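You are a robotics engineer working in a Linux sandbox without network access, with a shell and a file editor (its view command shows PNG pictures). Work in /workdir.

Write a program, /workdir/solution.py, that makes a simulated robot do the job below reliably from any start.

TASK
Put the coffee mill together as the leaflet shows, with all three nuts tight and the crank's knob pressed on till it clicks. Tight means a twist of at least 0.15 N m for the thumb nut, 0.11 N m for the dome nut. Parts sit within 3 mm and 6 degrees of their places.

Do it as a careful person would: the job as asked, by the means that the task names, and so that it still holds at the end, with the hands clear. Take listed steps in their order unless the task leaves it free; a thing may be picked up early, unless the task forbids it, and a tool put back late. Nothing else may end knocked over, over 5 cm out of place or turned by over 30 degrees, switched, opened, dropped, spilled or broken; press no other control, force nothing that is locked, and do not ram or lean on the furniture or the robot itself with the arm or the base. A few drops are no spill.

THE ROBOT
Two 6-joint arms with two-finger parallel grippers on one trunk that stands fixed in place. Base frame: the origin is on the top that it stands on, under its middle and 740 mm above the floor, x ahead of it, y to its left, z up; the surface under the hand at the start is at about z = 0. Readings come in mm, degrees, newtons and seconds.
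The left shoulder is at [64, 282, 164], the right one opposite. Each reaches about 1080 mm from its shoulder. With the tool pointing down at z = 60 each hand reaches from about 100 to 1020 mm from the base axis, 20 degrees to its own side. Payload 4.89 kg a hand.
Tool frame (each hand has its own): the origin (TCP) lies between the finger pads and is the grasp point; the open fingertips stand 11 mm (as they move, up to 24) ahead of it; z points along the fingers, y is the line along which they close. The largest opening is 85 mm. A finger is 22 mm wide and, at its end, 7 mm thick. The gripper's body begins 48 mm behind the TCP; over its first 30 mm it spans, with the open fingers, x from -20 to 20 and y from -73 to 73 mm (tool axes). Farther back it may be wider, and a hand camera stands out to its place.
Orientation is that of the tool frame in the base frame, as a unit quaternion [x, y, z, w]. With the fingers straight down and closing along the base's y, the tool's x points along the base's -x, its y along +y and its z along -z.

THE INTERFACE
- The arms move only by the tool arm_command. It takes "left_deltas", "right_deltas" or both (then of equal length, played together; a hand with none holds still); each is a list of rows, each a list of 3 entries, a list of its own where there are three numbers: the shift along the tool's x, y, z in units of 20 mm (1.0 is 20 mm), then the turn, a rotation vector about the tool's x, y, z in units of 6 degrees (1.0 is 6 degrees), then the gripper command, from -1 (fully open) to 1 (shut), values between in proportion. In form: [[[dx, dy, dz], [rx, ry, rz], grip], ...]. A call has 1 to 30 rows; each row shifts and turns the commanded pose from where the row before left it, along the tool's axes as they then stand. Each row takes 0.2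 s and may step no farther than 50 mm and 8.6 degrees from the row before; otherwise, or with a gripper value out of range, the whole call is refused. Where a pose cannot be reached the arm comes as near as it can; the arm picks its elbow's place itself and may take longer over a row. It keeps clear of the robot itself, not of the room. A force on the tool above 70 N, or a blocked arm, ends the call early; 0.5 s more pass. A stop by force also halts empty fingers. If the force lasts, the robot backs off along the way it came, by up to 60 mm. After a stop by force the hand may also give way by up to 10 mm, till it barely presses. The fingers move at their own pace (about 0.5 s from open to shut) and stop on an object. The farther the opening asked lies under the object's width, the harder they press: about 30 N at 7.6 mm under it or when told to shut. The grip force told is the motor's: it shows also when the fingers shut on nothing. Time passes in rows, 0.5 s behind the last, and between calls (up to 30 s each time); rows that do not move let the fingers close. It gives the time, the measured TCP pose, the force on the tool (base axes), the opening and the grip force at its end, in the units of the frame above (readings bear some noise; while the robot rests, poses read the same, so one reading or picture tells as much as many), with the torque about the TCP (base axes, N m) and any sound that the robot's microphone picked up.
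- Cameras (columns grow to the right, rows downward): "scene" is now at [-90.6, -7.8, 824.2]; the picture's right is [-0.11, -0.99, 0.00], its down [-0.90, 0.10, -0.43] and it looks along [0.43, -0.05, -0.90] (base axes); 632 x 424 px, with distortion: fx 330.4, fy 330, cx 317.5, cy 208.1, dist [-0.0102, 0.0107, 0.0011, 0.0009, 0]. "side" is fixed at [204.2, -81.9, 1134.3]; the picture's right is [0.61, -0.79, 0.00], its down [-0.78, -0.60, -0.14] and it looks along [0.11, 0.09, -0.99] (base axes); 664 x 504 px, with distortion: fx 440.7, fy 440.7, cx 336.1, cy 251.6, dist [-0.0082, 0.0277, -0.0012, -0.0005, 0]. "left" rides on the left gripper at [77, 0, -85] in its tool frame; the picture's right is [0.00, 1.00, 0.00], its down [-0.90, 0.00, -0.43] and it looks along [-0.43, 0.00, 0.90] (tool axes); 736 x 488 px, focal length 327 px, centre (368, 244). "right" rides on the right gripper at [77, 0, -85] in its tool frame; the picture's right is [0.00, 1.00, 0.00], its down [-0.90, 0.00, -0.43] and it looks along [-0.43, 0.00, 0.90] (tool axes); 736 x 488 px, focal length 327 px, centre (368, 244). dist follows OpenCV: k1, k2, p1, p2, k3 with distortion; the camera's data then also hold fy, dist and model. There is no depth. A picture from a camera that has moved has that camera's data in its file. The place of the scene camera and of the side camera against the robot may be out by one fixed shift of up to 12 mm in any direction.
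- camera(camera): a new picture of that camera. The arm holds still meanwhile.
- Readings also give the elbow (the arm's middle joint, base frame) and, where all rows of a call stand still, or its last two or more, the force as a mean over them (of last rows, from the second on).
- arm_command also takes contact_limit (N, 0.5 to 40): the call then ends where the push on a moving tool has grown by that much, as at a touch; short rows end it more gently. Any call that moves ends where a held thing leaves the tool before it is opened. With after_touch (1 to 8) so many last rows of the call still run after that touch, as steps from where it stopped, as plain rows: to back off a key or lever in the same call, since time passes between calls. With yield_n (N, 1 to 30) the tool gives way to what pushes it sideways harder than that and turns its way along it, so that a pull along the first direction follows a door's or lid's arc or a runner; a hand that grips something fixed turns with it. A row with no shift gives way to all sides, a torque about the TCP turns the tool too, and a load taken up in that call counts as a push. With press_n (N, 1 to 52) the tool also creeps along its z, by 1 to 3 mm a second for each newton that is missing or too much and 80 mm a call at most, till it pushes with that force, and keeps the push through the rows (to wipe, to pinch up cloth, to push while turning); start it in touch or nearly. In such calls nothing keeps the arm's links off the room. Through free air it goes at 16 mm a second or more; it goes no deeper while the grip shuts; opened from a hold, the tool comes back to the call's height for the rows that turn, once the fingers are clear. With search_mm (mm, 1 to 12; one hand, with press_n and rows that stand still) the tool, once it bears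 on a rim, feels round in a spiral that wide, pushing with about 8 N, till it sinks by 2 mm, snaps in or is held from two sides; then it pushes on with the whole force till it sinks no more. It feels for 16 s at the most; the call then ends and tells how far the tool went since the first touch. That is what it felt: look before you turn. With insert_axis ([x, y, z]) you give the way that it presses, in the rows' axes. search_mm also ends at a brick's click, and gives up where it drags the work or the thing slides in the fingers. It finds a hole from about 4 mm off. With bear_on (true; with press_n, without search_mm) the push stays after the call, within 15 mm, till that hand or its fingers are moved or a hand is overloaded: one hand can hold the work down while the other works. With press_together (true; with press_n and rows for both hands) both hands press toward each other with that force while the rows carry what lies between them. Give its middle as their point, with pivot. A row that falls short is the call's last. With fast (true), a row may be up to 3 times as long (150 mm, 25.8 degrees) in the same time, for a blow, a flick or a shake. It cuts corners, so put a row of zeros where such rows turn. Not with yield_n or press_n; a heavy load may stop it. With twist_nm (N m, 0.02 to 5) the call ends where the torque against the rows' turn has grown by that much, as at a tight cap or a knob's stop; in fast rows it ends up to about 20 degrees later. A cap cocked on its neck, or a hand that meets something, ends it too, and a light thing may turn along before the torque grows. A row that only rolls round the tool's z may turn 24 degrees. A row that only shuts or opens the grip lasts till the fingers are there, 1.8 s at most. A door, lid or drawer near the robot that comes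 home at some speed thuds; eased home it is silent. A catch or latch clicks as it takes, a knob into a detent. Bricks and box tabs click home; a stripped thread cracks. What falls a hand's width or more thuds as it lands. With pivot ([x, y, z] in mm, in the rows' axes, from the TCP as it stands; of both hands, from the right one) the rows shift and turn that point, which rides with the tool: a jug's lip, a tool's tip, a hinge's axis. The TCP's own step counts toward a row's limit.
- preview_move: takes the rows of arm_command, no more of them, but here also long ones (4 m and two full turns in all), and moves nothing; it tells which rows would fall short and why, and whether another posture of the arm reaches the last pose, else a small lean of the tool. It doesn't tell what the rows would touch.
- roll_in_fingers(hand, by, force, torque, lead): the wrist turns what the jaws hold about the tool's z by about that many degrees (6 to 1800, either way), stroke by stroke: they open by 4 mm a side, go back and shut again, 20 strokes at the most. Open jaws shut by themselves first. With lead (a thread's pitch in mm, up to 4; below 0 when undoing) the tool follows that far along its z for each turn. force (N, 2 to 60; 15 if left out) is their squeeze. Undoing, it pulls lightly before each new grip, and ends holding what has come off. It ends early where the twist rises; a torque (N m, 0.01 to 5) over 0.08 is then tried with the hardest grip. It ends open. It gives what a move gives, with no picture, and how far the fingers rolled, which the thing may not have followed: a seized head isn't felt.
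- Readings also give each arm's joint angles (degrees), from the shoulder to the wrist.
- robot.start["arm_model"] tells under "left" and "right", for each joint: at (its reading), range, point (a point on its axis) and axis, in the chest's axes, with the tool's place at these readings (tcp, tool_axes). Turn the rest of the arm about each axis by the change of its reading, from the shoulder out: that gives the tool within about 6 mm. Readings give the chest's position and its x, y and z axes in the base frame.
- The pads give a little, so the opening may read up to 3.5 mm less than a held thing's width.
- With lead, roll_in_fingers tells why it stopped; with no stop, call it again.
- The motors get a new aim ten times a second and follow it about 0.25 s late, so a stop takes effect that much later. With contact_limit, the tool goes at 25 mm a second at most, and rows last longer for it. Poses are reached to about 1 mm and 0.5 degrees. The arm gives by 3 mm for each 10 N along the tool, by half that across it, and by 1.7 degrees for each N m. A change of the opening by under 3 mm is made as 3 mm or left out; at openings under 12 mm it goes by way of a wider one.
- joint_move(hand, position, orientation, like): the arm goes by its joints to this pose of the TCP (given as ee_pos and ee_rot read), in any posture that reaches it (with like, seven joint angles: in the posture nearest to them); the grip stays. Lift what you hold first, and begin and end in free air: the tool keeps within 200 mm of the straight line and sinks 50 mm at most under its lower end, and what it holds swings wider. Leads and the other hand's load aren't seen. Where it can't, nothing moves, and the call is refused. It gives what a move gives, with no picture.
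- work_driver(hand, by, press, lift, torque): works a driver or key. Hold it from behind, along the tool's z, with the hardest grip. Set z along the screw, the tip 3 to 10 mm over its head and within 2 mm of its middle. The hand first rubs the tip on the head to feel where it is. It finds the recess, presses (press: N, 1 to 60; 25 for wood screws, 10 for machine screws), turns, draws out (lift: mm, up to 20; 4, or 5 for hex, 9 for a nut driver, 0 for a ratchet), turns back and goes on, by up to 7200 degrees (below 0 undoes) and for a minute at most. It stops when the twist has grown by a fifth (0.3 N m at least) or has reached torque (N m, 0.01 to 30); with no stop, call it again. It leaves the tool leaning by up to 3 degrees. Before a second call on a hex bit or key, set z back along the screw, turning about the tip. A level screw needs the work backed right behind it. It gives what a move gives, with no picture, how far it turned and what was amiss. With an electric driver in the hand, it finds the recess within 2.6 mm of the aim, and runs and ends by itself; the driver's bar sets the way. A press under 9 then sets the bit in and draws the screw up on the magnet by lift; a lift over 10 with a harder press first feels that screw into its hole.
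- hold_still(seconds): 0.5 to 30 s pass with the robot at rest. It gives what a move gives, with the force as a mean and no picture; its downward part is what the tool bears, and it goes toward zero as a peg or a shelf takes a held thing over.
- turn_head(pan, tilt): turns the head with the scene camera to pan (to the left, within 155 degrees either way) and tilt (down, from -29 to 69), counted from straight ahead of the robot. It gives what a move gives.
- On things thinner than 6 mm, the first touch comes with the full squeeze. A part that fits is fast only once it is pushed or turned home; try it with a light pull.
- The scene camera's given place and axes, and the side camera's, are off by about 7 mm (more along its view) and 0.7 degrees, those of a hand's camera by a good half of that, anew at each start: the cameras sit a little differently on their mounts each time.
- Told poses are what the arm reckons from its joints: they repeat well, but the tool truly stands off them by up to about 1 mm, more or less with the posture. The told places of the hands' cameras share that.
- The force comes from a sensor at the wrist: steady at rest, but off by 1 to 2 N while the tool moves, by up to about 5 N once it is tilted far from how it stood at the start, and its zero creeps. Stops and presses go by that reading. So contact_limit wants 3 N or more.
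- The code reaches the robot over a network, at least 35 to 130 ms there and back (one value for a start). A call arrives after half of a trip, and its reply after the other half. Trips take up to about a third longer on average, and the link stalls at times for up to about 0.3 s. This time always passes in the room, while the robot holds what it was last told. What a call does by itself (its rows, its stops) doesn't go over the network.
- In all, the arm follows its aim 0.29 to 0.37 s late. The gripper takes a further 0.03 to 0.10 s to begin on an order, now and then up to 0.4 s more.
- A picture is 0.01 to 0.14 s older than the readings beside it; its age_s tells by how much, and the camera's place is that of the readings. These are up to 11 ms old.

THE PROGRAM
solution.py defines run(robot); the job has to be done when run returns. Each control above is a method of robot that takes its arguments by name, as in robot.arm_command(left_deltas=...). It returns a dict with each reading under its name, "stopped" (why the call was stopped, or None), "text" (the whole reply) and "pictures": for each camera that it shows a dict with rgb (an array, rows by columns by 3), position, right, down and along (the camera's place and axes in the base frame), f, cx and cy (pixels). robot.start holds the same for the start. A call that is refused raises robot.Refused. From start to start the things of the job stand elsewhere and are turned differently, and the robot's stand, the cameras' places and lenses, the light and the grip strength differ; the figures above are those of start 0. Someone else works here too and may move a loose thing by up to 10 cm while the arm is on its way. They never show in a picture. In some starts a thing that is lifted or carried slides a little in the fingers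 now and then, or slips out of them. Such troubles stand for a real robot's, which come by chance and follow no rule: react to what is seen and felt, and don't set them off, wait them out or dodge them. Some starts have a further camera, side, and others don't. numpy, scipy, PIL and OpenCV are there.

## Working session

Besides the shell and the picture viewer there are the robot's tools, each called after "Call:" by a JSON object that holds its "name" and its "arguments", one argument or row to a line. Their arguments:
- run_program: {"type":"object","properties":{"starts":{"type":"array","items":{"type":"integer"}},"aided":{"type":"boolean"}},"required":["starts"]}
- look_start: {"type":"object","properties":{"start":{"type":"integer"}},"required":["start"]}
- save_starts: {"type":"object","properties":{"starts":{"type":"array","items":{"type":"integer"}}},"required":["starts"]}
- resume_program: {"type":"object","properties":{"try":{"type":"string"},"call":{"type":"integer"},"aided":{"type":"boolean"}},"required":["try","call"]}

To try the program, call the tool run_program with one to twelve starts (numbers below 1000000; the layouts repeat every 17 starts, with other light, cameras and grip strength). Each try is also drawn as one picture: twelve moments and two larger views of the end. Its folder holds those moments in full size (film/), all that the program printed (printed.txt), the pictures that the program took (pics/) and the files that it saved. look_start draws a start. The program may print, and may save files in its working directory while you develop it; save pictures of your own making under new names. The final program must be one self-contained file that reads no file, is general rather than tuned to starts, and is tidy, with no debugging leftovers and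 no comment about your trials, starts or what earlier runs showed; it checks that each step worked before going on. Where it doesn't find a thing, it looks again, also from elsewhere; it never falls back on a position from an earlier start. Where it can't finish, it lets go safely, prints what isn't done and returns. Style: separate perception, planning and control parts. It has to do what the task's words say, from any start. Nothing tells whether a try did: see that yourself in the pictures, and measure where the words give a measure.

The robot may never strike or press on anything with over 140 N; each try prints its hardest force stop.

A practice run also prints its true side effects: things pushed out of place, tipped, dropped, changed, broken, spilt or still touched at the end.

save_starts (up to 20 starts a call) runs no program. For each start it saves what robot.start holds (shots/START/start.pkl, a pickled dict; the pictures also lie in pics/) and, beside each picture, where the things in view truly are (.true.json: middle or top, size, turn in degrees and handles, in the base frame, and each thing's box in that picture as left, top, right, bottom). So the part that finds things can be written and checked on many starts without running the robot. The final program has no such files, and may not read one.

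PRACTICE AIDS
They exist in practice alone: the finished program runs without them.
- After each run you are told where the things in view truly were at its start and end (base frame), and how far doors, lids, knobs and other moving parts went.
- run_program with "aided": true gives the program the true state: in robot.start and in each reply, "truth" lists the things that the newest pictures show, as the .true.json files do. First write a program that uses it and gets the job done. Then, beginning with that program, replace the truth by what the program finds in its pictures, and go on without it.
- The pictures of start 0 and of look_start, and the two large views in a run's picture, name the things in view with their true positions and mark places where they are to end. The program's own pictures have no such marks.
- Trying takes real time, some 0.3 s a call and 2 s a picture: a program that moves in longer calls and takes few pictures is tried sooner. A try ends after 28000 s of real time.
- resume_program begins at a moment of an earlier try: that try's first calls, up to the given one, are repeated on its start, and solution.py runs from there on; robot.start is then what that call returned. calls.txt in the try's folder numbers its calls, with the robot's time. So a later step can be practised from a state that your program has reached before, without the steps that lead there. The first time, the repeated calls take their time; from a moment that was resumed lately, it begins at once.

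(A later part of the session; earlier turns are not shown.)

```bash
cd /workdir && sed -n 1,270p src/70_job.py
```

```text
class Seat(typing.NamedTuple):
    """Where a part goes: its poses in the frame of its `base`, the grasps for it and the heights to look from.

    On its way the part may `drift` that far in the fingers.  Let go, it may stand `proud` of its seat until it is
    pressed home, or `sag` until it is clamped.
    """
    poses: list
    grasps: list
    looks: tuple = ()
    base: Kind = CASE
    drift: float = 8.0
    proud: float = 0.0
    sag: np.ndarray = np.eye(4)


def spun(pose, angles=range(0, 360, 15)):
    return [pose @ turn("z", angle) for angle in angles]


SEATS = {
    DRAWER: Seat([shift(0, -18, 15)], [Grasp(wall.turned(), -20, 0, 2) for wall in DRAWER.pinches[:2]]),
    SHAFT: Seat(spun(shift(z=62)), [Grasp(SHAFT.pinches[0])], (34,)),
    RING: Seat(spun(shift(z=79.5), (0, 180)), [Grasp(RING.pinches[0], -21, 0, -9)], (112, 20)),
    HOPPER: Seat(spun(shift(z=86.5), (-20, 0, 20, 160, 180, 200)), [Grasp(pinch) for pinch in HOPPER.pinches[:2]], (106, 26)),
    BRIDGE: Seat(spun(shift(z=130), (0, 180)), [Grasp(BRIDGE.pinches[0])], (64, 24)),
    THUMB_NUT: Seat(spun(shift(55, 0, 139)), [Grasp(THUMB_NUT.pinches[0])], (28, 16), drift=3.0),
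    BUSH: Seat(spun(shift(z=139)), [Grasp(BUSH.pinches[0])], (54,)),
    WHEEL: Seat(spun(shift(z=148)), [Grasp(WHEEL.pinches[0])], (45,)),
    CRANK: Seat([flat_pose(0, 0, 90, 158)], [Grasp(CRANK.pinches[0]), Grasp(CRANK.pinches[0].turned())], (36, 25),
                sag=shift(z=0.5) @ turn("y", 6.5)),
    DOME_NUT: Seat(spun(shift(z=170)), [Grasp(DOME_NUT.pinches[0])], (26, 15), drift=3.0),
    KNOB: Seat(spun(shift(85, 0, 10)), [Grasp(KNOB.pinches[0])], (34, 23), CRANK, proud=2.5),
}
PITCH = 1.0
STUDS = [SEATS[THUMB_NUT]._replace(poses=spun(shift(x, 0, 139))) for x in (55, -55)]
CRANK_HOLDS = [Grasp(Pinch((85, 0, 1), 20, 9, 180 + swing, slack=22, cost=abs(swing) / 60), lean, 2, 6)
               for swing in (0, 14, -14) for lean in (58, 66)]
CRANK_TURNS = [Grasp(CRANK.pinches[1]), Grasp(CRANK.pinches[1].turned())]


def drawer_lane(case_pose):
    """Where the drawer is held before the case, and the shifts that the hand makes from there."""
    steps = [(0, 82, 0), (44, -15, 50), (-44, -15, 50), (44, 55, 0), (-44, 55, 0)]
    return [(case_pose @ shift(0, -138, 16), 0.0)], [case_pose[:3, :3] @ step for step in steps]


class Assembly(Scout):
    """The leaflet's steps."""

    def spot_mill(self, pictures, within=4):
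        """Measures where the mill stands and, once the crank is on, which way that points."""
        case, crank = self.one(CASE), self.one(CRANK)
        if not (self.spot(case, pictures, within) or self.spot(case, pictures, 14)):
            raise Lost(case, "is no longer in its place")
        if crank.holder is case:
            group = self.group(crank)
            match = Match([(part.kind.solid, part.pose) for part in group], case.pose, pictures, self.scenery(group))
            spread = (0.3, 0.3, 1.0, 0, 0, 2)
            known = copy.copy(match).refine(spread).rate()
            match.scan(0, 0, 0, 0, 0, np.arange(-180, 180, 1.5)).refine(spread).rate()
            match = match if match.support > known.support + 0.12 else known
            crank.local = turn("z", yaw_of(inverse(case.pose) @ match.frame)) @ crank.local

    def inspect(self):
        """Measures the mill from above."""
        place = self.one(CASE).pose[:2, 3]
        arm = self.go_to_any([(tool_pose((*place, 250), yaw, lean), abs(lean) / 10)
                              for yaw in range(0, 360, 15) for lean in (0, 20, -20, 40)])
        if arm is None:
            raise StepFailed("no hand can get over the mill")
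        self.spot_mill([arm.look()], 8)

    # -- case and drawer ------------------------------------------------------

    def choose_stand(self):
        """A pose for the case at which the mill can be built, and the parts that have to make way first."""
        case = self.one(CASE)
        loose = [thing for thing in self.things if thing is not case]
        movable = functools.cache(lambda thing: self.errand(thing, loose).within_reach())
        for pose, in_the_way in itertools.islice(stands(case, loose, self.room(self.things)), 600):
            room = self.room(in_the_way + [case, self.one(DRAWER)])
            reaches = self.reaches(room)
            works = [Stop([(pose @ place, 0.0) for place in SEATS[kind].poses[::3]], room, reaches)
                     .holds(SEATS[kind].grasps[0]) for kind in (RING, THUMB_NUT, KNOB)]
            if any(sum(min(hold[0] for hold in holds) < 1.5 for holds in work.values()) < 2 for work in works):
                continue
            places, way = drawer_lane(pose)
            lane = Stop(places, room, reaches, way)
            if not any(hold[0] < 1.5 for grasp in SEATS[DRAWER].grasps
                       for holds in lane.holds(grasp).values() for hold in holds):
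                continue
            mill = [Thing(CASE, pose)] + [Thing(kind, pose @ SEATS[kind].poses[0]) for kind in (HOPPER, CRANK)]
            in_the_way += [thing for thing in loose if thing not in in_the_way
                           and np.linalg.norm(thing.pose[:2, 3] - pose[:2, 3]) < 190
                           and not self.errand(thing, self.things, mill).within_reach()]
            if all(map(movable, in_the_way)) and (np.allclose(pose, case.footing) or self.case_move(pose, in_the_way)):
                return pose, in_the_way
        raise StepFailed("there is no place for the case with room for the drawer before it")

    def case_move(self, pose, without=()):
        errand = self.errand(self.one(CASE), without)
        return cheapest_transfer(errand.here, errand.stop([(pose, 0.0)]), CASE.grasps[:12])

    def place_case(self):
        """Stands the case where both hands reach it, with a free lane before its opening."""
        case = self.one(CASE)
        pose, in_the_way = self.choose_stand()
        self.reserved = [Thing(CASE, pose), Thing(DRAWER, pose @ shift(y=-138))]
        for thing in in_the_way:
            self.move_aside(thing)
        if not np.allclose(pose, case.footing):
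            plan = self.case_move(pose)
            if plan is None:
                raise StepFailed("no hand can move the case")
            self.carry(case, plan)
            self.inspect()

    def fit_drawer(self):
        """Slides the drawer most of the way in by its side wall, then pushes it home by its knob."""
        case, drawer = self.one(CASE), self.one(DRAWER)
        if drawer.holder is not case:
            self.find_opening()
            self.place_case()
            self.slide_drawer(case, drawer, SEATS[DRAWER])
        self.push_drawer(case, drawer, SEATS[DRAWER])
        self.reserved = []

    def slide_drawer(self, case, drawer, seat):
        plan = self.stage(drawer, seat.grasps, *drawer_lane(case.pose))
        self.take(drawer, plan)
        arm = plan.arm

        def at(y, z):
            return case.pose @ shift(0, y, z) @ inverse(drawer.local)

        self.travel(arm, at(-140, 22))
        for lift in (16, 17, 15):
            picture = arm.look()
            self.gauge_carried(arm, picture)
            self.spot_mill([picture])
            arm.feel(at(-140, lift), at(-135, lift))
            arm.feel(at(-132, lift), at(-58, lift), force=7.0)
            if (inverse(case.pose) @ drawer.pose)[1, 3] > -80:
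                self.release(arm, case, case.pose @ shift(0, (inverse(case.pose) @ drawer.pose)[1, 3], 15))
                arm.move(shift(*case.pose[:3, :3] @ (0, -12, 40)) @ arm.aim)
                return
            arm.move(at(-140, lift), at(-140, 22))
            self.check_hold(arm)
        raise StepFailed("the drawer does not go into its opening")

    def gauge_drawer(self, drawer, home, picture):
        """Measures how far the drawer stands out of the case."""
        self.spot_mill([picture], 6)
        steps = np.arange(-60, 3.1, 1.0) + (inverse(drawer.local) @ home)[1, 3]
        match = Match([(DRAWER.solid, drawer.pose)], drawer.pose, [picture], self.scenery([drawer]))
        if match.scan(0, steps, 0, 0, 0, 0).refine((0.5, 2, 0.5, 0, 0, 0.5)).rate().support < 0.35:
            raise Lost(drawer, "is not in the case")
        drawer.local = drawer.local @ shift(y=(inverse(drawer.pose) @ match.pose)[1, 3])
        return (inverse(drawer.local) @ home)[1, 3]

    def push_drawer(self, case, drawer, seat):
        def way(yaw, lean):
            start, end = (case.pose @ tool_pose((0, y, 32), yaw, lean) @ shift(z=-Gripper.tip(0))
                          for y in (drawer.local[1, 3] - 87, -90.5))
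            return raised(start, 70), start, end

        reaches = self.reaches(self.room())
        pushes = [(reaches[arm].effort(way(*stance))[0] + arm.parked + cost, arm, stance)
                  for arm in self.arms for cost, stance in enumerate([(-90, -20), (-90, -35), (90, 30)])]
        _, arm, stance = min(pushes, key=lambda push: push[0])
        self.travel(arm, way(*stance)[0], 0)
        self.gauge_drawer(drawer, seat.poses[0], arm.look())
        above, start, end = way(*stance)
        if not arm.feel(raised(start, 50), start, force=8.0):
            raise StepFailed("the fingers met something before the drawer")
        for _ in range(3):
            if arm.feel(end, force=10.0, step=3.0) or np.linalg.norm(arm.pose[:3, 3] - end[:3, 3]) < 5:
                break
        arm.move(shift(*case.pose[:3, 1] * -14) @ arm.aim, above)
        drawer.local = seat.poses[0]
        out = self.gauge_drawer(drawer, seat.poses[0], arm.look())
        if out > 2:
            raise StepFailed(f"the drawer still stands {out:.0f} mm out")
        drawer.local = seat.poses[0]

    # -- parts that are set on from above -------------------------------------

    def bring(self, thing, seat, costs=None):
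        """Fetches the part and holds it over its seat; returns the arm and the chosen pose on the seat."""
        base = self.one(seat.base)
        places = [(base.pose @ pose, cost) for pose, cost in zip(seat.poses, costs or itertools.repeat(0.0))]
        plan = self.stage(thing, seat.grasps, places, [(0, 0, seat.looks[0])])
        self.take(thing, plan)
        self.travel(plan.arm, raised(plan.goal, seat.looks[0]) @ inverse(thing.local))
        return plan.arm, inverse(base.pose) @ plan.goal

    def over(self, arm, seat, place, height):
        """The tool pose that holds the part at a height over its seat."""
        return raised(self.one(seat.base).pose @ place, height) @ inverse(self.load(arm).local)

    def standoff(self, arm, seat, place):
        """How far the held part is above its seat."""
        self.check_hold(arm)
        return (inverse(self.one(seat.base).pose @ place) @ self.load(arm).pose)[2, 3]

    def measure(self, arm, seat, pictures=()):
        """Measures the held part and the mill; a part that has slid too far has to be taken anew."""
        load, picture = self.load(arm), arm.look()
        drift = self.gauge_carried(arm, picture)
        self.spot_mill([*pictures, picture])
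        if drift > seat.drift:
            load.slides += 1
            raise StepFailed(f"the {load.kind.name} has slid in the fingers")
        return picture

    def lower(self, arm, seat, place, pictures=()):
        """Lowers the part, correcting at each height to look from, till it meets something; returns its standoff."""
        for upper, under in zip(seat.looks, seat.looks[1:] + (-6,)):
            self.measure(arm, seat, pictures)
            if not arm.feel(self.over(arm, seat, place, upper - 2), self.over(arm, seat, place, under), force=4.0):
                break
        return self.standoff(arm, seat, place)

    def leave(self, arm, thing, seat, place):
        """Lets go of a part that sits on the mill, and checks in a picture that it stays."""
        thing.holder, thing.local = self.one(seat.base), place @ seat.sag
        arm.jaws(arm.grasp.opening)
        arm.move(raised(arm.aim, 60))
        picture = arm.look()
        self.spot_mill([picture])
        match = Match([(thing.kind.solid, thing.pose)], thing.pose, [picture], self.scenery([thing]))
        if match.scan(*[np.arange(-2, 2.1, 1.0)] * 2, 0, 0, 0, 0).rate().support < 0.15 and match.share > 0.2:
            raise Lost(thing, "has not stayed in its place")

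    def fit(self, kind, seat=None, costs=None):
        """Sets a part on its seat; where it hangs up, feels round for the way down, and else tries anew."""
        thing, seat = self.one(kind), seat or SEATS[kind]
        if thing.holder is not None:
            return
        arm, place = self.bring(thing, seat, costs)
        for attempt, swing in enumerate((0, 0, 15, -15) if kind is CRANK else (0, 0, 0)):
            aim = place @ turn("z", swing)
            gap = self.lower(arm, seat, aim)
            if gap > 2.5 + seat.proud:
                arm.press(10, search_mm=2 + min(attempt, 2))
                gap = self.standoff(arm, seat, aim)
            if -8 < gap < 2.5 + seat.proud + attempt / 2:
                return self.leave(arm, thing, seat, aim)
            arm.move(raised(arm.aim, max(0, seat.looks[0] - gap)))
        raise StepFailed(f"the {kind.name} comes to rest {abs(gap):.0f} mm off its seat")

    def fit_crank(self):
        """Sets the crank on the shaft's square, pointing sideways so that a hand can hold it later."""
        case, seat = self.one(CASE), SEATS[CRANK]
        if self.one(CRANK).holder is case:
            return
        pictures = self.look_round(min(self.arms, key=lambda arm: arm.parked), (*case.pose[:2, 3], 190))
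        self.spot_mill(pictures)
        angle = square_angle(case.pose @ SEATS[SHAFT].poses[0], pictures, self.scenery())
        poses = spun(seat.poses[0], angle + np.arange(0, 360, 90))
        costs = [0.0 if self.crank_holds(case.pose @ pose) else 3.0 for pose in poses]
        self.fit(CRANK, seat._replace(poses=poses), costs)

    def level_crank(self, swing=0.0):
        """The pose of the fitted crank if it is lifted level and swung on by some degrees."""
        return self.one(CASE).pose @ flat_pose(0, 0, yaw_of(self.one(CRANK).local) + swing, SEATS[CRANK].poses[0][2, 3])

    def crank_holds(self, pose):
```

```bash
cd /workdir && sed -n 271,520p src/70_job.py; cat dev/hooks.py dev/exp7.py dev/lg.sh
```

```text
        """The ways, best first, as (cost, arm, grasp), to hold the crank while the other hand turns the dome nut."""
        room, found = self.room(self.group(self.one(CASE))), []
        reaches = self.reaches(room)
        for arm, grasp in itertools.product(self.arms, CRANK_HOLDS):
            turner = self.other(arm).kinematics
            joints = turner.solve(tool_pose((*pose[:2, 3], 205), 90 * turner.side))
            if joints is not None and room.crowding([pose @ grasp.tool], grasp.opening)[0] < np.inf:
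                sweep = np.vstack([turner.links(np.r_[joints[:5], spin]) for spin in range(-160, 161, 20)])
                tool = pose @ grasp.tool
                cost = max(Reach(arm.kinematics, sweep, room).effort([tool])[0],
                           reaches[arm].effort([tool, raised(tool, 50)])[0])
                found.append((cost + grasp.cost - CRANK_HOLDS[0].cost, arm, grasp))
        return sorted((hold for hold in found if hold[0] < 2.8), key=lambda hold: hold[0])

    def turn_crank(self, angle):
        """Turns the crank by its arm till it points along `angle` in the case's frame."""
        crank = self.one(CRANK)

        def swings():
            left = wrap(angle - yaw_of(crank.local))
            return np.linspace(0, left, 2 + int(abs(left) / 7))

        for _ in range(5):
            if abs(swings()[-1]) < 1.2:
                return
            reaches = self.reaches(self.room())
            arcs = [(arm, grasp, *reaches[arm].stretch([self.level_crank(swing) @ grasp.tool for swing in swings()]))
                    for arm in self.arms for grasp in CRANK_TURNS]
            arm, grasp, count, _ = max(arcs, key=lambda arc: arc[2] - (arc[3] + 0.5 * arc[0].parked) / 10)
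            if count < 2:
                break
            self.travel(arm, raised(crank.pose @ grasp.tool, 55), grasp.opening)
            self.spot_mill([arm.look()])
            self.grip(arm, crank, grasp, crank.pose @ grasp.tool, 50)
            hold, steps = inverse(crank.pose) @ arm.aim, swings()[:count]
            arm.play([self.level_crank(swing) @ hold for swing in steps])
            crank.local = turn("z", steps[-1]) @ crank.local
            arm.jaws(grasp.opening)
            arm.move(raised(arm.aim, 70))
            self.spot_mill([arm.look()])
        raise StepFailed("the crank does not come to point as the leaflet shows")

    # -- nuts and knob --------------------------------------------------------

    def start_nut(self, arm, nut, seat, place):
        """Sets the held nut on its stud and turns it under a light push till a light pull shows that it has caught."""
        free = arm.weigh()
        for attempt in range(3):
            first = self.measure(arm, seat)
            swing = -Arm.STROKE / 2 - arm.wound
            arm.spin(swing, 0)
            place = place @ turn("z", -swing)
            gap = self.lower(arm, seat, place, [first])
            if attempt:
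                arm.press(6, search_mm=2)
            axis = flat_pose(*nut.pose[:2, 3])
            arm.press(4, [axis @ turn("z", -part) @ inverse(axis) @ arm.aim for part in np.linspace(0, Arm.STROKE, 40)])
            self.check_hold(arm)
            place, seated = place @ turn("z", -Arm.STROKE), arm.pose
            for lift in (4, 7, max(12.0, seat.looks[0] - gap)):
                arm.play(between(arm.aim, raised(seated, lift), 4.1))
                if arm.weigh() > free + 1.4:
                    arm.play(between(arm.aim, seated, 4.1) + [seated])
                    return nut.hand_to(self.one(CASE))
        raise StepFailed(f"the {nut.kind.name} does not catch on its thread")

    def return_to_nut(self, arm, nut, seat):
        """Brings the open fingers round a nut that has caught on its stud."""
        def at():
            return flat_pose(*nut.pose[:2, 3], 90 * arm.kinematics.side, nut.pose[2, 3]) @ seat.grasps[0].tool

        self.travel(arm, raised(at(), 40), seat.grasps[0].opening, alone=False)
        self.spot_mill([arm.look()])
        arm.feel(raised(at(), 35), at(), force=8.0)

    def tighten(self, arm, nut, seat, torque):
        """Runs down a nut that the fingers are at, in long strokes while it turns freely, and tightens it."""
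        grasp = arm.grasp = seat.grasps[0]

        def centred():
            return nut.pose @ turn("z", tool_yaw(arm.aim) - tool_yaw(nut.pose)) @ grasp.tool

        nut.local, stalls = flat_pose(*nut.local[:2, 3], z=nut.local[2, 3]), 0
        while stalls < 2 and nut.local[2, 3] > seat.poses[0][2, 3] + 1.0:
            arm.spin(-Arm.STROKE / 2 - arm.wound, grasp.width + 10, centred())
            stalls += not arm.spin(Arm.STROKE, 0, twist_nm=0.09)
            if arm.gap < grasp.width - 6:
                raise Lost(nut, "has come off its stud")
            nut.local[2, 3] -= PITCH * (arm.wound + Arm.STROKE / 2) / 360
        arm.spin(-75 - arm.wound, grasp.width + 10, centred())
        for _ in range(4):
            arm.roll(1800, force=15, torque=torque, lead=PITCH)
            if "torque asked" in arm.text:
                nut.local = seat.poses[0]
                arm.jaws(grasp.opening)
                arm.move(raised(arm.aim, 60))
                return
        raise StepFailed(f"the {nut.kind.name} does not come tight")

    def fit_thumb_nut(self, seat):
        stud = self.one(CASE).pose @ seat.poses[0]
        nuts = [(np.linalg.norm((stud - thing.pose)[:2, 3]), thing) for thing in self.things if thing.kind is THUMB_NUT]
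        _, nut = min((pair for pair in nuts if pair[1].holder is None or pair[0] < 20), key=lambda pair: pair[0])
        if nut.holder is None:
            arm, place = self.bring(nut, seat)
            self.start_nut(arm, nut, seat, place)
        else:
            arm = min(self.arms, key=lambda arm: arm.parked)
            self.return_to_nut(arm, nut, seat)
        self.tighten(arm, nut, seat, 0.22)

    def fit_dome_nut(self):
        """One hand keeps the crank from turning, loosely so that it can rise level; the other screws the nut on."""
        case, crank, nut, seat = self.one(CASE), self.one(CRANK), self.one(DOME_NUT), SEATS[DOME_NUT]
        if not self.crank_holds(self.level_crank()):
            swings = (swing for swing in sorted(range(-180, 180, 15), key=abs)
                      if all(self.crank_holds(self.level_crank(swing + play)) for play in (-4, 4)))
            self.turn_crank(yaw_of(crank.local) + next(swings, 0))
        holds = self.crank_holds(self.level_crank())
        if not holds:
            raise StepFailed("no hand can hold the crank")
        _, holder, grasp = holds[0]
        arm, plan = self.other(holder), None
        if nut.holder is None:
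            holding = holder.kinematics.links(holder.kinematics.solve(self.level_crank() @ grasp.tool))
            plan = self.stage(nut, seat.grasps, [(case.pose @ pose, 0.0) for pose in seat.poses],
                              [(0, 0, seat.looks[0])], {arm: Reach(arm.kinematics, holding, self.room([nut]))})
        self.travel(holder, raised(self.level_crank() @ grasp.tool, 45), grasp.opening)
        self.spot_mill([holder.look()])
        self.grip(holder, crank, grasp, self.level_crank() @ grasp.tool, 40)
        holder.jaws(grasp.width + 3.5)
        if plan is None:
            self.return_to_nut(arm, nut, seat)
        else:
            place = flat_pose(0, 0, yaw_of(plan.goal) - yaw_of(case.pose)) @ seat.poses[0]
            self.take(nut, plan, alone=False)
            self.travel(arm, self.over(arm, seat, place, seat.looks[0]), alone=False)
            self.start_nut(arm, nut, seat, place)
        self.tighten(arm, nut, seat, 0.17)
        crank.hand_to(case, self.level_crank())
        holder.jaws(grasp.opening)
        self.travel(arm, arm.parking, alone=False)
        self.inspect()

    def fit_knob(self):
        """Sets the knob on the crank's pin and presses on its top with shut fingers, ever harder, till it clicks."""
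        knob = self.one(KNOB)
        if knob.holder is None:
            for arm in self.arms:
                arm.sounds = []
            self.fit(KNOB)
        if any(arm.heard("snap", "click") for arm in self.arms):
            return

        def over_top(height, yaw):
            return tool_pose(apply(knob.pose, (0, 0, KNOB.solid.high[2] + Gripper.tip(0) + height)), yaw)

        arm = self.go_to_any([(over_top(25, yaw), 0.0) for yaw in range(0, 360, 15)], 0)
        if arm is None:
            raise StepFailed("no hand can get over the knob")
        self.spot_mill([arm.look()])
        if arm.feel(over_top(20, tool_yaw(arm.aim)), over_top(-10, tool_yaw(arm.aim)), force=4.0):
            raise Lost(knob, "is not on the crank's pin")
        for force in (14, 24, 34, 44, 52, 52):
            arm.press(force, [arm.aim] * 5)
            if arm.heard("snap", "click"):
                break
        arm.move(raised(arm.aim, 50))
        if not arm.heard("snap", "click"):
            raise StepFailed("the knob does not click")
        self.spot_mill([arm.look()])

    # -- the whole job --------------------------------------------------------

    def steps(self):
        """The job as (name, action) pairs, in the leaflet's order."""
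        def setting(*kinds):
            return [(f"fit the {kind.name}", functools.partial(self.fit, kind)) for kind in kinds]

        aligning = functools.partial(self.turn_crank, yaw_of(SEATS[CRANK].poses[0]))
        return [("find the parts", self.explore), ("put in the drawer", self.fit_drawer),
                *setting(SHAFT, RING, HOPPER, BRIDGE),
                ("tighten the first thumb nut", functools.partial(self.fit_thumb_nut, STUDS[0])),
                ("tighten the second thumb nut", functools.partial(self.fit_thumb_nut, STUDS[1])),
                *setting(BUSH, WHEEL), ("fit the crank", self.fit_crank), ("tighten the dome nut", self.fit_dome_nut),
                ("turn the crank as the leaflet shows", aligning), ("press on the knob", self.fit_knob),
                ("check the crank's direction", aligning)]

    def persist(self, action, tries=10):
        """Runs a step till it works out, with a recovery after each failure; gives up after three collisions."""
        for attempt in range(tries):
            try:
                if attempt:
                    self.recover()
                action()
                return self.choose_parking()
            except StepFailed as trouble:
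                if attempt == tries - 1 or self.bumps > 2:
                    raise
                print(f"Trying again: {trouble}.")

    def withdraw(self):
        """Opens fingers that are shut on a fitted part; if both hands are at work, parks them, the upper first."""
        for arm in self.arms:
            if not self.load(arm) and arm.opening < arm.gap - 2:
                arm.jaws(arm.gap + 14)
        if not any(arm.parked for arm in self.arms):
            arm = min(self.arms, key=lambda arm: arm.aim[2, 2])
            self.travel(arm, arm.parking, alone=False)

    def recover(self):
        """Finds what has gone astray, measures the mill anew and empties the hands."""
        self.withdraw()
        if len(self.things) == len(KINDS):
            for thing in self.things:
                if thing.astray:
                    self.find_again(thing)
            self.inspect()
            for arm in filter(self.load, self.arms):
                self.put_away(arm)

    def let_go(self):
        """Empties and parks both hands, as far as that can be done."""
        with contextlib.suppress(StepFailed):
            self.withdraw()
        for arm in sorted(self.arms, key=lambda arm: arm.parked):
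            with contextlib.suppress(StepFailed):
                if self.load(arm):
                    self.put_away(arm)
            with contextlib.suppress(StepFailed):
                if self.load(arm):
                    arm.feel(raised(arm.aim, -arm.aim[2, 3]), force=4.0)
                    self.release(arm)
                if not arm.parked:
                    self.travel(arm, arm.parking, alone=False)


def run(robot):
    assembly = Assembly(robot)
    steps = assembly.steps()
    try:
        while steps:
            assembly.persist(steps[0][1])
            steps.pop(0)
        print("The coffee mill is put together.")
    except StepFailed as trouble:
        print(f"Stopped: {trouble}. Not done: " + "; ".join(name for name, _ in steps) + ".")
    finally:
        assembly.let_go()


# ---------------------------------------------------------------- DEV ONLY
import pickle, time, base64, re, traceback
NAMES={'coffee mill case':CASE,'grounds drawer':DRAWER,'burr shaft':SHAFT,'ring burr':RING,'copper hopper':HOPPER,'mill bridge':BRIDGE,'nylon bush':BUSH,'setting wheel':WHEEL,'mill crank':CRANK,'thumb nut':THUMB_NUT,'dome nut':DOME_NUT,'crank knob':KNOB}
class Dev:
    calls=0; sup=[]; pics=0; events=[]; shop=None; t=0.0; lines=[]; last=None; truth=None; cpu=time.process_time()
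def log(*a):
    s=' '.join(str(x) for x in a); open('log.txt','a').write(f'[{Dev.calls} {Dev.t:.0f}s] {s}\n')
def fmt(v,n=1): return '('+' '.join(f'{x:.{n}f}' for x in np.ravel(v))+')'
class Spy:
    def __init__(s,robot,start=None): s._r=robot; s.start=start or robot.start; s.Refused=robot.Refused
    def __getattr__(s,k):
        f=getattr(s._r,k)
        def call(**kw):
            r=f(**kw); Dev.calls+=1; Dev.t=r.get('time_s',Dev.t)
            if 'truth' in r and k=='camera': Dev.truth=r['truth']
            if k=='camera': log('camera',kw['camera']); return r
            if k=='preview_move': log('preview',r['text'][:150]); return r
            h=kw.get('hand') or ('left' if 'left_deltas' in kw else 'right'); o={a:(fmt(b,2) if isinstance(b,list) else b) for a,b in kw.items() if 'deltas' not in a and a!='hand'}
            extra=[l for l in r['text'].split('\n') if l.strip() and not re.match(r'(time_s|left_|right_|chest|head pan|(left|right) joints allow|.*joints allow a turn)',l)]
            log(k[:4],h[0],len(kw.get(h+'_deltas',[])),o or '','pos',fmt(r[h+'_ee_pos']),'F',fmt(r[h+'_contact_force']),'M',fmt(r[h+'_moment'],2),'gap',r[h+'_finger_gap'],'|',' / '.join(extra)[:420])
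            return r
        return call
def state(shop):
    hold=lambda t:None if t.holder is None else t.holder.hand if isinstance(t.holder,Arm) else t.holder.kind.name
    return [(t.kind.name,hold(t),t.local.copy()) for t in shop.things]
def restore_things(shop,st):
    K={k.name:k for k in KINDS}; shop.things=[Thing(K[n],l.copy()) for n,h,l in st]
    for t,(n,h,l) in zip(shop.things,st): t.holder=None if h is None else shop.one(K[h]) if h in K else shop.arms[HANDS.index(h)]
def checkpoint(shop,tag):
    d=dict(call=Dev.calls,things=state(shop),arms=[(a.aim,a.opening,a.mount.error,a.parking) for a in shop.arms],model={k:shop.robot.start[k] for k in('arm_model','chest position')},depth=shop.depth,fixed=cv2.imencode('.png',shop.fixed.astype(np.uint16))[1],extra={k:v for k,v in vars(shop).items() if isinstance(v,(int,float,bool,str,np.ndarray)) and k not in('fixed',)})
    pickle.dump(d,open(f'ck_{tag}.pkl','wb')); log('CHECKPOINT',tag)
def resume(cls,robot,blob):
    d=pickle.loads(base64.b64decode(blob)); shop=cls(Spy(robot,{**robot.start,**d['model']})); restore_things(shop,d['things']); Dev.calls=d['call']
    for a,(aim,o,m,pk) in zip(shop.arms,d['arms']): a.aim,a.opening,a.mount.error,a.parking=aim,o,m,pk
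    vars(shop).update(d['extra']); shop.fixed=cv2.imdecode(d['fixed'],-1).astype(np.float32); Dev.shop=shop; return shop
_look=Arm.look
def look(arm):
    flush(); p=_look(arm); Dev.last=(p,Dev.calls)
    Dev.events.append(dict(call=Dev.calls,hand=arm.hand,gap=p.gap,mount=arm.mount.error.copy(),before=state(Dev.shop),tools=[a.pose for a in Dev.shop.arms],middle=getattr(arm.grasp,'middle',None),truth=Dev.truth)); return p
Arm.look=look
def flush():
    if Dev.last is not None:
        Dev.events[-1].update(after=state(Dev.shop),mount=Dev.last[0].mount.error.copy()); Dev.last=None; pickle.dump(Dev.events,open('events.pkl','wb'))
_play=Arm.play
def play(arm,poses,**o): flush(); return _play(arm,poses,**o)
Arm.play=play
def _wrap_measure(name):
    f=getattr(Workshop,name)
    def g(shop,first,*a,**k):
        t=first if isinstance(first,Thing) else shop.load(first); before=t.local.copy(); Dev.sup=[]; r=f(shop,first,*a,**k)
        d=untwist(t.local@inverse(before)); d[:3]=t.local[:3,3]-before[:3,3]
        log('   ',name,t.kind.name,round(r,1) if isinstance(r,float) else r,'change',fmt(d,2),'at',fmt(t.pose[:3,3]),'sup',*[f'{a:.2f}/{b:.2f}' for a,b in Dev.sup]); return r
    setattr(Workshop,name,g)
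_rate=Match.rate
def rate(m): _rate(m); Dev.sup.append((m.support,m.share)); return m
Match.rate=rate
for _n in ('spot','gauge_gripped','gauge_carried'): _wrap_measure(_n)
def from_truth(truth):
    things=[]
    for t in truth:
        k=NAMES.get(t['name'])
        if k is None: continue
        x,y,_=t['centre']; P=flat_pose(x,y,t['yaw'])
        if k is CRANK: P=P@shift(-41.5)
        if k is KNOB: P=P@turn('z',180)
        if t['tilt']>45: P=P@shift(-k.solid.middle[2])@k.rests[1]
        things.append(Thing(k,P))
    return things
def _wrap_plan():
    f=Workshop.take
    def g(s,thing,p,**o):
        log('TAKE',thing.kind.name,f'{p.arm.hand} cost {p.cost:.1f} lean {p.grasp.lean} touch {p.grasp.touch:.1f} yaw {tool_yaw(p.source@p.grasp.tool):.0f}>{tool_yaw(p.goal@p.grasp.tool):.0f} from {fmt(p.source[:3,3],0)} to {fmt(p.goal[:3,3],0)} cpu {time.process_time()-Dev.cpu:.0f}'); return f(s,thing,p,**o)
    Workshop.take=g
    h=Assembly.standoff
    def k(s,a,*p): r=h(s,a,*p); log('    STANDOFF',s.load(a).kind.name,round(r,1)); return r
    Assembly.standoff=k
_wrap_plan()
_sq=square_angle
def square_angle(*a):
    r=_sq(*a); log('    SQUARE',r); return r
_lv=Assembly.leave
def _leave(s,arm,t,*a):
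    try: return _lv(s,arm,t,*a)
    finally: log('    LEAVE',t.kind.name,'sup',*[f'{a:.2f}/{b:.2f}' for a,b in Dev.sup[-3:]],)
Assembly.leave=_leave
_Assembly=Assembly
class Assembly(_Assembly):
    ONLY=None
    def __init__(s,robot): super().__init__(robot if isinstance(robot,Spy) else Spy(robot)); Dev.shop=s
    def steps(s):
        def wrapped(name,f):
            def g():
                try: f()
                except StepFailed as e: log('TROUBLE',e); raise
                except Exception: log(traceback.format_exc()); raise
                flush(); checkpoint(s,name.split()[-1 if 'nut' not in name else 2]+('2' if 'check' in name or 'turn' in name else ''))
            return name,g
        return [wrapped(*p) for p in (s.ONLY(s) if s.ONLY else super().steps())]
    def recover(s):
        log('RECOVER')
        try: super().recover()
        except StepFailed as e: log('TROUBLE in recovery',e); raise
        except Exception: log(traceback.format_exc()); raise
    def let_go(s): super().let_go(); flush(); print('t',Dev.t,'calls',Dev.calls,'cpu',round(time.process_time()-Dev.cpu))
_find=Overview.find; _weigh=Overview.weigh
def find(o,kind,*a):
    Dev.w=[]; r=_find(o,kind,*a)
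    mine=[w for w,p in Dev.w if p is r]; rest=[w for w,p in Dev.w if r is None or np.linalg.norm(apply(p,kind.solid.middle)-apply(r,kind.solid.middle))>25]
    log('    FIND',kind.name,None if r is None else fmt(r[:3,3],0)+f' yaw {tool_yaw(r):.0f} up {r[2,2]:.1f}',fmt(mine,2),'next %.2f'%max(rest+[0]),len(Dev.w)); return r
def weigh(o,*a): r=_weigh(o,*a); Dev.w.append(r); return r
Overview.find=find; Overview.weigh=weigh
_lc=lintel_contrast
def lintel_contrast(p,pose): r=_lc(p,pose); log('    LINTEL yaw %.0f'%yaw_of(pose),'%.3f'%r); return r
#!/bin/bash
# lg.sh run start from to : compact log
grep -vE "camera|Traceback|File |\^\^|~~|^    [a-z]" runs/$1_start$2/log.txt | awk -v a=$3 -v b=$4 '{n=substr($1,2)+0; if(n>=a&&n<=b) print}' | sed -e "s/ M ([^)]*)//; s/ True//; s/-0.00/0/g; s/0.00/0/g; s/.contact_limit./cl/; s/stopped in row/ROW/; s/(right hand)//; s/(left hand)//; s/the force on the tool changed by as much.*/touch/; s/arm_ //; s/ | *$//" | cut -c1-${5:-190}
```

```bash
cd /workdir && grep -n "TAKE knob\|TROUBLE\|FIND knob" runs/019_start123/log.txt | cut -c1-200 | head -60
```

```text
54:[40 116s]     FIND knob (363 -482 11) yaw -143 up 0.2 (0.51) next 0.18 42
381:[250 669s] TROUBLE the case is no longer in its place
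499:[333 942s] TAKE knob right cost 7.4 lean -56 touch 10.5 yaw 37>45 from (363 -482 11) to (330 -250 0) cpu 196
505:[337 953s] TROUBLE the knob is not free: the fingers met something on their way down
513:[343 963s]     FIND knob (362 -482 11) yaw -142 up 0.2 (0.54) next 0.10 38
521:[349 983s] TAKE knob right cost 11.3 lean -56 touch 10.5 yaw 37>45 from (362 -482 11) to (330 -250 0) cpu 204
527:[353 994s] TROUBLE the knob is not free: the fingers met something on their way down
535:[359 1004s]     FIND knob (362 -482 11) yaw -142 up 0.2 (0.50) next 0.13 36
543:[365 1023s] TAKE knob right cost 15.3 lean -56 touch 10.5 yaw 37>45 from (362 -482 11) to (330 -250 0) cpu 212
549:[369 1034s] TROUBLE the knob is not free: the fingers met something on their way down
557:[375 1044s]     FIND knob (362 -482 11) yaw -143 up 0.2 (0.50) next 0.12 37
565:[381 1066s] TAKE knob right cost 19.3 lean -56 touch 10.5 yaw 37>45 from (362 -482 11) to (330 -250 0) cpu 222
571:[385 1076s] TROUBLE the knob is not free: the fingers met something on their way down
579:[391 1087s]     FIND knob (362 -482 11) yaw -143 up 0.2 (0.50) next 0.12 39
587:[397 1108s] TAKE knob right cost 23.3 lean -56 touch 10.5 yaw 37>45 from (362 -482 11) to (330 -250 0) cpu 231
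593:[401 1119s] TROUBLE the knob is not free: the fingers met something on their way down
601:[407 1129s]     FIND knob (362 -482 11) yaw -142 up 0.2 (0.53) next 0.14 38
609:[413 1149s] TAKE knob right cost 27.5 lean -56 touch 10.5 yaw 37>45 from (362 -482 11) to (330 -250 0) cpu 240
615:[417 1159s] TROUBLE the knob is not free: the fingers met something on their way down
623:[423 1170s]     FIND knob (362 -482 11) yaw -143 up 0.2 (0.51) next 0.13 37
631:[429 1190s] TAKE knob right cost 31.4 lean -56 touch 10.5 yaw 37>45 from (362 -482 11) to (330 -250 0) cpu 249
637:[433 1200s] TROUBLE the knob is not free: the fingers met something on their way down
645:[439 1211s]     FIND knob (362 -482 11) yaw -143 up 0.2 (0.54) next 0.11 36
653:[445 1230s] TAKE knob right cost 35.5 lean -56 touch 10.5 yaw 37>45 from (362 -482 11) to (330 -250 0) cpu 258
659:[449 1240s] TROUBLE the knob is not free: the fingers met something on their way down
667:[455 1251s]     FIND knob (339 -502 -0) yaw 0 up 1.0 (0.33) next 0.14 37
675:[461 1270s] TAKE knob right cost 39.5 lean -56 touch 10.5 yaw 37>45 from (362 -482 11) to (330 -250 0) cpu 268
681:[465 1281s] TROUBLE the knob is not free: the fingers met something on their way down
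689:[471 1292s]     FIND knob (362 -482 11) yaw -142 up 0.2 (0.52) next 0.13 38
697:[477 1311s] TAKE knob right cost 43.5 lean -56 touch 10.5 yaw 37>45 from (362 -482 11) to (330 -250 0) cpu 277
703:[481 1321s] TROUBLE the knob is not free: the fingers met something on their way down
```

```bash
cd /workdir && grep -n "TROUBLE\|CHECKPOINT" runs/019_start117/log.txt | cut -c1-200 | head -60
```

```text
56:[40 114s] CHECKPOINT parts
76:[52 186s] TROUBLE the case slipped out of the fingers
141:[96 302s] CHECKPOINT drawer
161:[107 321s] CHECKPOINT shaft
166:[109 325s] TROUBLE the ring burr is no longer in its place
210:[134 374s] CHECKPOINT burr
235:[148 396s] CHECKPOINT hopper
260:[162 423s] CHECKPOINT bridge
303:[194 544s] CHECKPOINT first
344:[224 673s] CHECKPOINT second
364:[235 692s] CHECKPOINT bush
384:[246 710s] CHECKPOINT wheel
456:[288 830s] CHECKPOINT crank
458:[288 830s] TROUBLE the left arm has no clear way to [420. 460. 380.]
460:[288 830s] TROUBLE in recovery the left arm has no clear way to [ 324. -103.  250.]
462:[288 830s] TROUBLE in recovery the left arm has no clear way to [ 324. -103.  250.]
464:[288 830s] TROUBLE in recovery the left arm has no clear way to [ 324. -103.  250.]
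466:[288 830s] TROUBLE in recovery the left arm has no clear way to [ 324. -103.  250.]
468:[288 830s] TROUBLE in recovery the left arm has no clear way to [ 324. -103.  250.]
470:[288 830s] TROUBLE in recovery the left arm has no clear way to [ 324. -103.  250.]
472:[288 830s] TROUBLE in recovery the left arm has no clear way to [ 324. -103.  250.]
474:[288 830s] TROUBLE in recovery the left arm has no clear way to [ 324. -103.  250.]
476:[288 830s] TROUBLE in recovery the left arm has no clear way to [ 324. -103.  250.]
```

```bash
cd /workdir && dev/lg.sh 019 123 330 354 220; echo; dev/lg.sh 019 123 240 262 220; echo ------; dev/lg.sh 019 117 244 290 220
```

```text
[330 940s] r 21  pos (204.8 -96.6 184.0) F (0.3 -3.5 0.6) gap 14.0
[331 941s] r 1  pos (204.9 -96.5 184.0) F (1.2 -0.4 0.6) gap 33.2
[332 942s] r 3  pos (204.8 -96.8 253.6) F (1.3 0.8 -0.2) gap 33.2
[333 942s]     spot case change (0.66 -0.15 -0.80 0 0 -0.52) at (244.4 -83.3 -1.2) sup 0.67/1.00
[333 942s] CHECKPOINT shows2
[333 942s] TAKE knob right cost 7.4 lean -56 touch 10.5 yaw 37>45 from (363 -482 11) to (330 -250 0) cpu 196
[334 948s] r 17  pos (341.4 -497.7 78.8) F (1.1 0.3 -0.4) gap 50.0
[335 948s]     spot knob change (-0.38 0.30 0.02 0 0 -0.14) at (362.3 -481.8 11.2) sup 0.69/1.00
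[336 951s] r 10 {cl: 8.0} pos (340.5 -498.2 40.7) F (0.8 0.2 0.3) gap 50.0 | right hand out of reach, approached as far as the arm can: row 10 (row 10: the arm would meet the robot's body; short by 5.0 mm and 0.0 degrees
[337 953s] r 2  pos (340.6 -498.5 78.0) F (0.3 0.2 -0.6) gap 50.0
[337 953s] TROUBLE the knob is not free: the fingers met something on their way down
[337 953s] RECOVER
[338 957s] r 16  pos (312.7 -542.0 230.4) F (1.8 0.9 -1.3) gap 85.2
[340 960s] r 10  pos (422.3 -482.5 230.3) F (0.8 0.7 -0.6) gap 85.2
[342 963s] r 9  pos (312.6 -422.5 230.1) F (2.9 0.8 -1.3) gap 85.2
[343 963s]     FIND knob (362 -482 11) yaw -142 up 0.2 (0.54) next 0.10 38
[344 970s] r 13  pos (345.9 -495.0 74.6) F (1.0 0.6 0.1) gap 85.2
[346 975s] r 22  pos (346.4 -495.0 75.0) F (1.6 1.3 0.3) gap 85.2
[348 983s] r 27  pos (243.8 -84.4 250.7) F (1.1 1.2 0.4) gap 85.2
[349 983s]     spot case change (-0.63 -0.29 1.00 0 0 -0.03) at (243.8 -83.6 -0.2) sup 0.72/1.00
[349 983s] TAKE knob right cost 11.3 lean -56 touch 10.5 yaw 37>45 from (362 -482 11) to (330 -250 0) cpu 204
[350 990s] r 18  pos (340.1 -498.4 76.7) F (0.3 0.4 0.5) gap 50.0
[351 990s]     spot knob change (0.01 -0.06 0.02 0 0 -0.28) at (362.1 -481.9 11.1) sup 0.68/1.00
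[352 992s] r 10 {cl: 8.0} pos (340.7 -498.5 41.3) F (0.4 0.2 0.6) gap 50.0 | right hand out of reach, approached as far as the arm can: row 10 (row 10: the arm would meet the robot's body; short by 5.0 mm and 0.0 degrees
[353 994s] r 2  pos (340.8 -497.4 77.1) F (0.8 -0.2 -0.3) gap 50.0
[353 994s] TROUBLE the knob is not free: the fingers met something on their way down
[353 994s] RECOVER
[354 998s] r 16  pos (312.6 -542.0 229.8) F (2.2 1.6 -1.0) gap 85.2

[240 649s] r 15  pos (230.4 -103.8 190.2) F (0.2 0.8 0.3) gap 85.2
[242 653s] r 15  pos (230.3 -103.8 189.9) F (0.8 1.4 0.7) gap 85.2
[243 653s]     spot case change (0.09 0.13 -0.13 0 0 -0.04) at (230.3 -103.7 -0.2) sup 0.70/1.00
[243 653s]     SQUARE 39.0
[243 653s] TAKE crank right cost 1.8 lean 0.0 touch 7.0 yaw 8>58 from (369 251 0) to (230 -104 158) cpu 144
[244 661s] r 17  pos (396.0 254.2 71.2) F (0.5 0.8 0.3) gap 32.4
[245 661s]     spot crank change (-0.71 0.53 -0.08 0 0 -0.15) at (368.0 251.2 0.0) sup 0.78/1.00
[246 664s] r 10 {cl: 8.0} pos (394.3 255.3 25.7) F (1.3 0.7 0.5) gap 32.4
[247 665s] r 1  pos (394.2 255.3 25.7) F (1.2 0.9 0.9) gap 14.0
[248 665s]     gauge_gripped crank None change (0.10 0.07 0 0 0 0.05) at (367.8 251.6 0.3) sup 0.75/0.92
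[249 669s] r 16  pos (244.9 -81.3 219.3) F (0.9 1.1 0.0) gap 14.0
[250 669s]     gauge_carried crank 0.1 change (0.08 -0.04 -0.05 0 0.03 -0.01) at (231.1 -104.2 194.0) sup 0.77/0.99 0.77/0.99 0.77/0.99
[250 669s]     spot case False change (0 0 0 0 0 0) at (230.3 -103.7 -0.2) sup 0.07/1.00
[250 669s]     spot case False change (0 0 0 0 0 0) at (230.3 -103.7 -0.2) sup 0.29/0.99
[250 669s] TROUBLE the case is no longer in its place
[250 669s] RECOVER
[251 675s] r 17  pos (419.8 -460.7 379.5) F (1.3 1.6 -1.0) gap 14.0
[252 681s] l 24  pos (178.4 -163.3 228.9) F (0.4 -1.7 1.3) gap 85.2
[254 684s] l 9  pos (288.6 -103.2 229.4) F (0.2 -1.4 1.3) gap 85.2
[256 688s] l 9  pos (179.0 -43.2 229.5) F (1.2 -1.5 0.9) gap 85.2
[257 688s]     spot dome nut change (1.31 -5.42 0 0 0 0) at (331.5 44.9 -0.0) sup 0.42/0.61
[257 688s]     FIND case (244 -84 -0) yaw 109 up 1.0 (0.46) next 0.04 17
[258 720s] l 10  pos (242.0 -83.4 249.4) F (-0.8 -0.7 0.4) gap 85.2
[259 720s]     spot case change (-0.29 0.31 -0.82 0 0 0.05) at (243.8 -83.9 -1.1) sup 0.67/1.00
[260 727s] l 21  pos (417.7 460.0 380.6) F (-0.5 -0.8 0.8) gap 85.2
[261 732s] r 21  pos (336.8 -239.1 50.6) F (1.1 0.5 -0.5) gap 14.0
[262 732s]     gauge_carried crank 0.1 change (-0.03 -0.01 -0.02 0 0.02 -0.07) at (349.9 -216.3 24.8) sup 0.78/0.99 0.78/0.99 0.78/0.99
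------
[244 709s] l 1  pos (325.3 -105.0 171.7) F (-1.1 -1.0 -0.2) gap 59.2
[245 710s] l 3  pos (325.1 -104.8 231.7) F (-0.8 -1.2 -1.1) gap 59.2
[246 710s]     spot case change (0.11 0.31 -0.04 0 0 0.05) at (325.9 -104.7 -1.5) sup 0.68/0.97
[246 710s]     LEAVE setting wheel sup 0.68/0.97 0.62/0.92
[246 710s] CHECKPOINT wheel
[247 716s] l 16  pos (325.7 -104.6 190.0) F (-0.9 -0.9 -0.6) gap 85.2
[249 720s] l 15  pos (325.6 -104.3 189.6) F (-0.7 -0.5 -0.5) gap 85.2
[251 724s] l 15  pos (325.7 -104.3 189.8) F (-0.8 -1.1 0.1) gap 85.2
[252 724s]     spot case change (0.31 -0.02 0.71 0 0 -0.12) at (326.2 -104.8 -0.8) sup 0.71/1.00
[252 724s]     SQUARE 6.0
[252 724s] TAKE crank left cost 6.3 lean 24 touch 4.7 yaw 133>120 from (196 387 0) to (310 184 0) cpu 164
[253 739s] l 21  pos (236.4 341.2 69.2) F (-1.9 0.8 0.3) gap 32.8
[254 739s]     spot crank change (-0.32 -0.14 -0.10 0 0 -0.11) at (195.3 386.6 -0.1) sup 0.81/1.00
[255 742s] l 10 {cl: 8.0} pos (236.4 341.3 27.8) F (-1.4 0.8 0.0) gap 32.8
[256 743s] l 1  pos (236.4 341.2 27.8) F (-1.3 1.0 -0.1) gap 14.0
[257 743s]     gauge_gripped crank None change (0.13 -0.06 -0.06 0.05 0 0.11) at (195.6 386.5 -0.0) sup 0.71/0.81
[258 746s] l 12  pos (339.8 131.7 51.4) F (-1.4 1.5 -0.7) gap 14.0
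[259 746s]     gauge_carried crank 0.0 change (0.01 -0.02 0.07 0 0.03 0.01) at (309.7 184.9 22.8) sup 0.78/0.93 0.78/0.94 0.78/0.94
[260 749s] l 7 {cl: 4.0} pos (340.8 131.0 27.8) F (-1.3 0.5 1.1) gap 14.0 | ROW 7 : touch
[261 750s] l 1  pos (340.7 131.0 27.8) F (-1.1 0.8 0.2) gap 33.2
[261 750s] TAKE crank left cost 1.7 lean 0.0 touch 7.0 yaw 120>109 from (310 184 0) to (326 -105 157) cpu 165
[262 753s] l 9  pos (324.0 160.5 71.0) F (-0.4 -1.4 -0.9) gap 33.2
[263 753s]     spot crank change (0.33 -0.61 -0.08 0 0 0.32) at (310.5 183.7 -0.1) sup 0.85/1.00
[264 756s] l 10 {cl: 8.0} pos (323.2 160.1 25.5) F (-0.5 -0.3 -0.4) gap 33.2
[265 757s] l 1  pos (323.2 160.1 25.5) F (-0.2 -0.1 -0.3) gap 14.0
[266 757s]     gauge_gripped crank None change (-0.55 0.01 0 0 0 -0.05) at (310.1 183.7 -0.3) sup 0.72/0.75
[267 761s] l 15  pos (335.9 -131.8 218.1) F (-0.4 -1.1 -1.3) gap 14.0
[268 761s]     gauge_carried crank 0.1 change (-0.04 0.04 0.10 0 -0.01 0.01) at (327.7 -105.7 192.7) sup 0.81/0.92 0.82/0.92 0.82/0.92
[268 761s]     spot case change (0.07 1.90 -0.25 0 0 0.31) at (326.3 -102.9 -1.0) sup 0.68/0.40
[269 763s] l 3 {cl: 4.0} pos (335.1 -128.5 207.8) F (-0.4 -0.5 -0.9) gap 14.0
[270 763s]     gauge_carried crank 0.2 change (0 0.06 0.06 0 0 -0.04) at (326.5 -102.2 182.1) sup 0.82/0.93 0.83/0.93 0.83/0.93
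[270 763s]     spot case change (-0.29 -0.11 -0.21 0 0 -0.20) at (326.0 -103.0 -1.3) sup 0.69/0.39
[271 765s] l 7 {cl: 4.0} pos (334.9 -129.2 193.0) F (-0.2 -1.2 0.3) gap 14.0 | ROW 6 : touch
[271 765s]     STANDOFF crank 10.7
[272 782s] l 3 {'press_n': 10, 'insert_axis': '(0.01 0 1.00)', 'search_mm': 2} pos (337.0 -130.0 189.4) F (-0.9 -1.7 5.3) gap 14.0 | the left tool went since the first touch: [1.8, -0.4, -3.3]
[272 782s]     STANDOFF crank 7.7
[273 784s] l 2  pos (336.8 -129.3 213.9) F (-0.6 -0.3 -1.2) gap 14.0
[274 785s] hold r 0 {'seconds': 0.7} pos (420.3 -460.0 380.2) F (-0.3 0.0 -0.1) gap 22.0
[275 785s]     gauge_carried crank 4.8 change (-0.37 -0.01 -2.82 -0.09 -4.76 -0.01) at (327.0 -102.7 192.4) sup 0.61/0.92 0.83/0.93 0.83/0.93
[275 785s]     spot case change (-0.20 0.23 0.04 0 0 0.20) at (325.8 -102.7 -1.2) sup 0.67/0.41
[276 787s] l 3 {cl: 4.0} pos (334.3 -127.0 207.1) F (-0.7 -1.3 -1.3) gap 14.0
[277 787s]     gauge_carried crank 4.8 change (-0.02 -0.05 -0.18 0 -0.04 0.05) at (326.4 -102.4 182.0) sup 0.83/0.92 0.83/0.93 0.83/0.93
[277 787s]     spot case change (0.33 -0.48 -0.27 0 0 -0.05) at (326.1 -103.2 -1.5) sup 0.74/0.36
[278 789s] l 7 {cl: 4.0} pos (334.4 -127.9 192.1) F (0.4 -1.0 -0.3) gap 14.0 | ROW 6 : touch
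[278 789s]     STANDOFF crank 10.6
[279 806s] l 3 {'press_n': 10, 'insert_axis': '(-0.08 0 1.00)', 'search_mm': 3} pos (334.7 -129.6 187.7) F (-5.0 6.3 8.6) gap 14.0 | the left tool went since the first touch: [0.1, -1.6, -4.1]
[279 806s]     STANDOFF crank 6.9
[280 807s] l 2  pos (335.2 -131.2 213.8) F (-1.0 -1.2 -1.6) gap 14.0
[281 807s]     gauge_carried crank 4.8 change (-0.08 0.02 -0.01 0.02 -0.01 -0.25) at (326.0 -106.3 189.3) sup 0.56/0.93 0.56/0.92 0.63/0.92
[281 807s]     spot case change (-2.22 -0.21 -0.11 0 0 -0.10) at (323.9 -103.4 -1.6) sup 0.71/0.44
[282 810s] l 4 {cl: 4.0} pos (337.7 -125.5 204.5) F (-0.7 -1.1 -1.1) gap 14.0
[283 810s]     gauge_carried crank 4.8 change (-0.02 -0.02 -0.01 0 0 -0.03) at (323.8 -103.8 179.5) sup 0.55/0.95 0.61/0.94 0.63/0.92
[283 810s]     spot case change (0.01 0.03 -0.31 0 0 0.23) at (323.9 -103.4 -1.9) sup 0.71/0.82
[284 812s] l 7 {cl: 4.0} pos (338.2 -125.6 187.7) F (-0.4 -1.3 0.0) gap 14.0 | ROW 6 : touch
[284 812s]     STANDOFF crank 6.5
[285 827s] l 3 {'press_n': 10, 'insert_axis': '(-0.09 0 1.00)', 'search_mm': 4} pos (336.5 -122.6 179.9) F (-0.3 -1.5 0.5) gap 14.0 | left hand out of reach, approached as far as the arm can: row 3 (row 3: joint 6 at its
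[285 827s]     STANDOFF crank -0.4
[286 828s] l 1  pos (336.5 -122.6 179.8) F (-0.2 -1.3 -0.9) gap 33.2
[287 830s] l 3  pos (336.4 -122.6 240.0) F (-0.5 -1.3 -1.0) gap 33.2
[288 830s]     spot case change (-0.07 -0.08 0.65 0 0 -1.51) at (323.8 -103.5 -1.2) sup 0.56/0.98
[288 830s]     LEAVE crank sup 0.36/0.98 0.53/0.99 0.51/0.98
[288 830s] CHECKPOINT crank
[288 830s] TAKE dome nut right cost 5.4 lean -12 touch 7.3 yaw 105>90 from (64 -216 -0) to (255 25 0) cpu 173
[288 830s] TROUBLE the left arm has no clear way to [420. 460. 380.]
[288 830s] RECOVER
[288 830s] TROUBLE in recovery the left arm has no clear way to [ 324. -103.  250.]
[288 830s] RECOVER
[288 830s] TROUBLE in recovery the left arm has no clear way to [ 324. -103.  250.]
[288 830s] RECOVER
[288 830s] TROUBLE in recovery the left arm has no clear way to [ 324. -103.  250.]
[288 830s] RECOVER
[288 830s] TROUBLE in recovery the left arm has no clear way to [ 324. -103.  250.]
[288 830s] RECOVER
[288 830s] TROUBLE in recovery the left arm has no clear way to [ 324. -103.  250.]
[288 830s] RECOVER
[288 830s] TROUBLE in recovery the left arm has no clear way to [ 324. -103.  250.]
[288 830s] RECOVER
[288 830s] TROUBLE in recovery the left arm has no clear way to [ 324. -103.  250.]
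[288 830s] RECOVER
[288 830s] TROUBLE in recovery the left arm has no clear way to [ 324. -103.  250.]
[288 830s] RECOVER
[288 830s] TROUBLE in recovery the left arm has no clear way to [ 324. -103.  250.]
```

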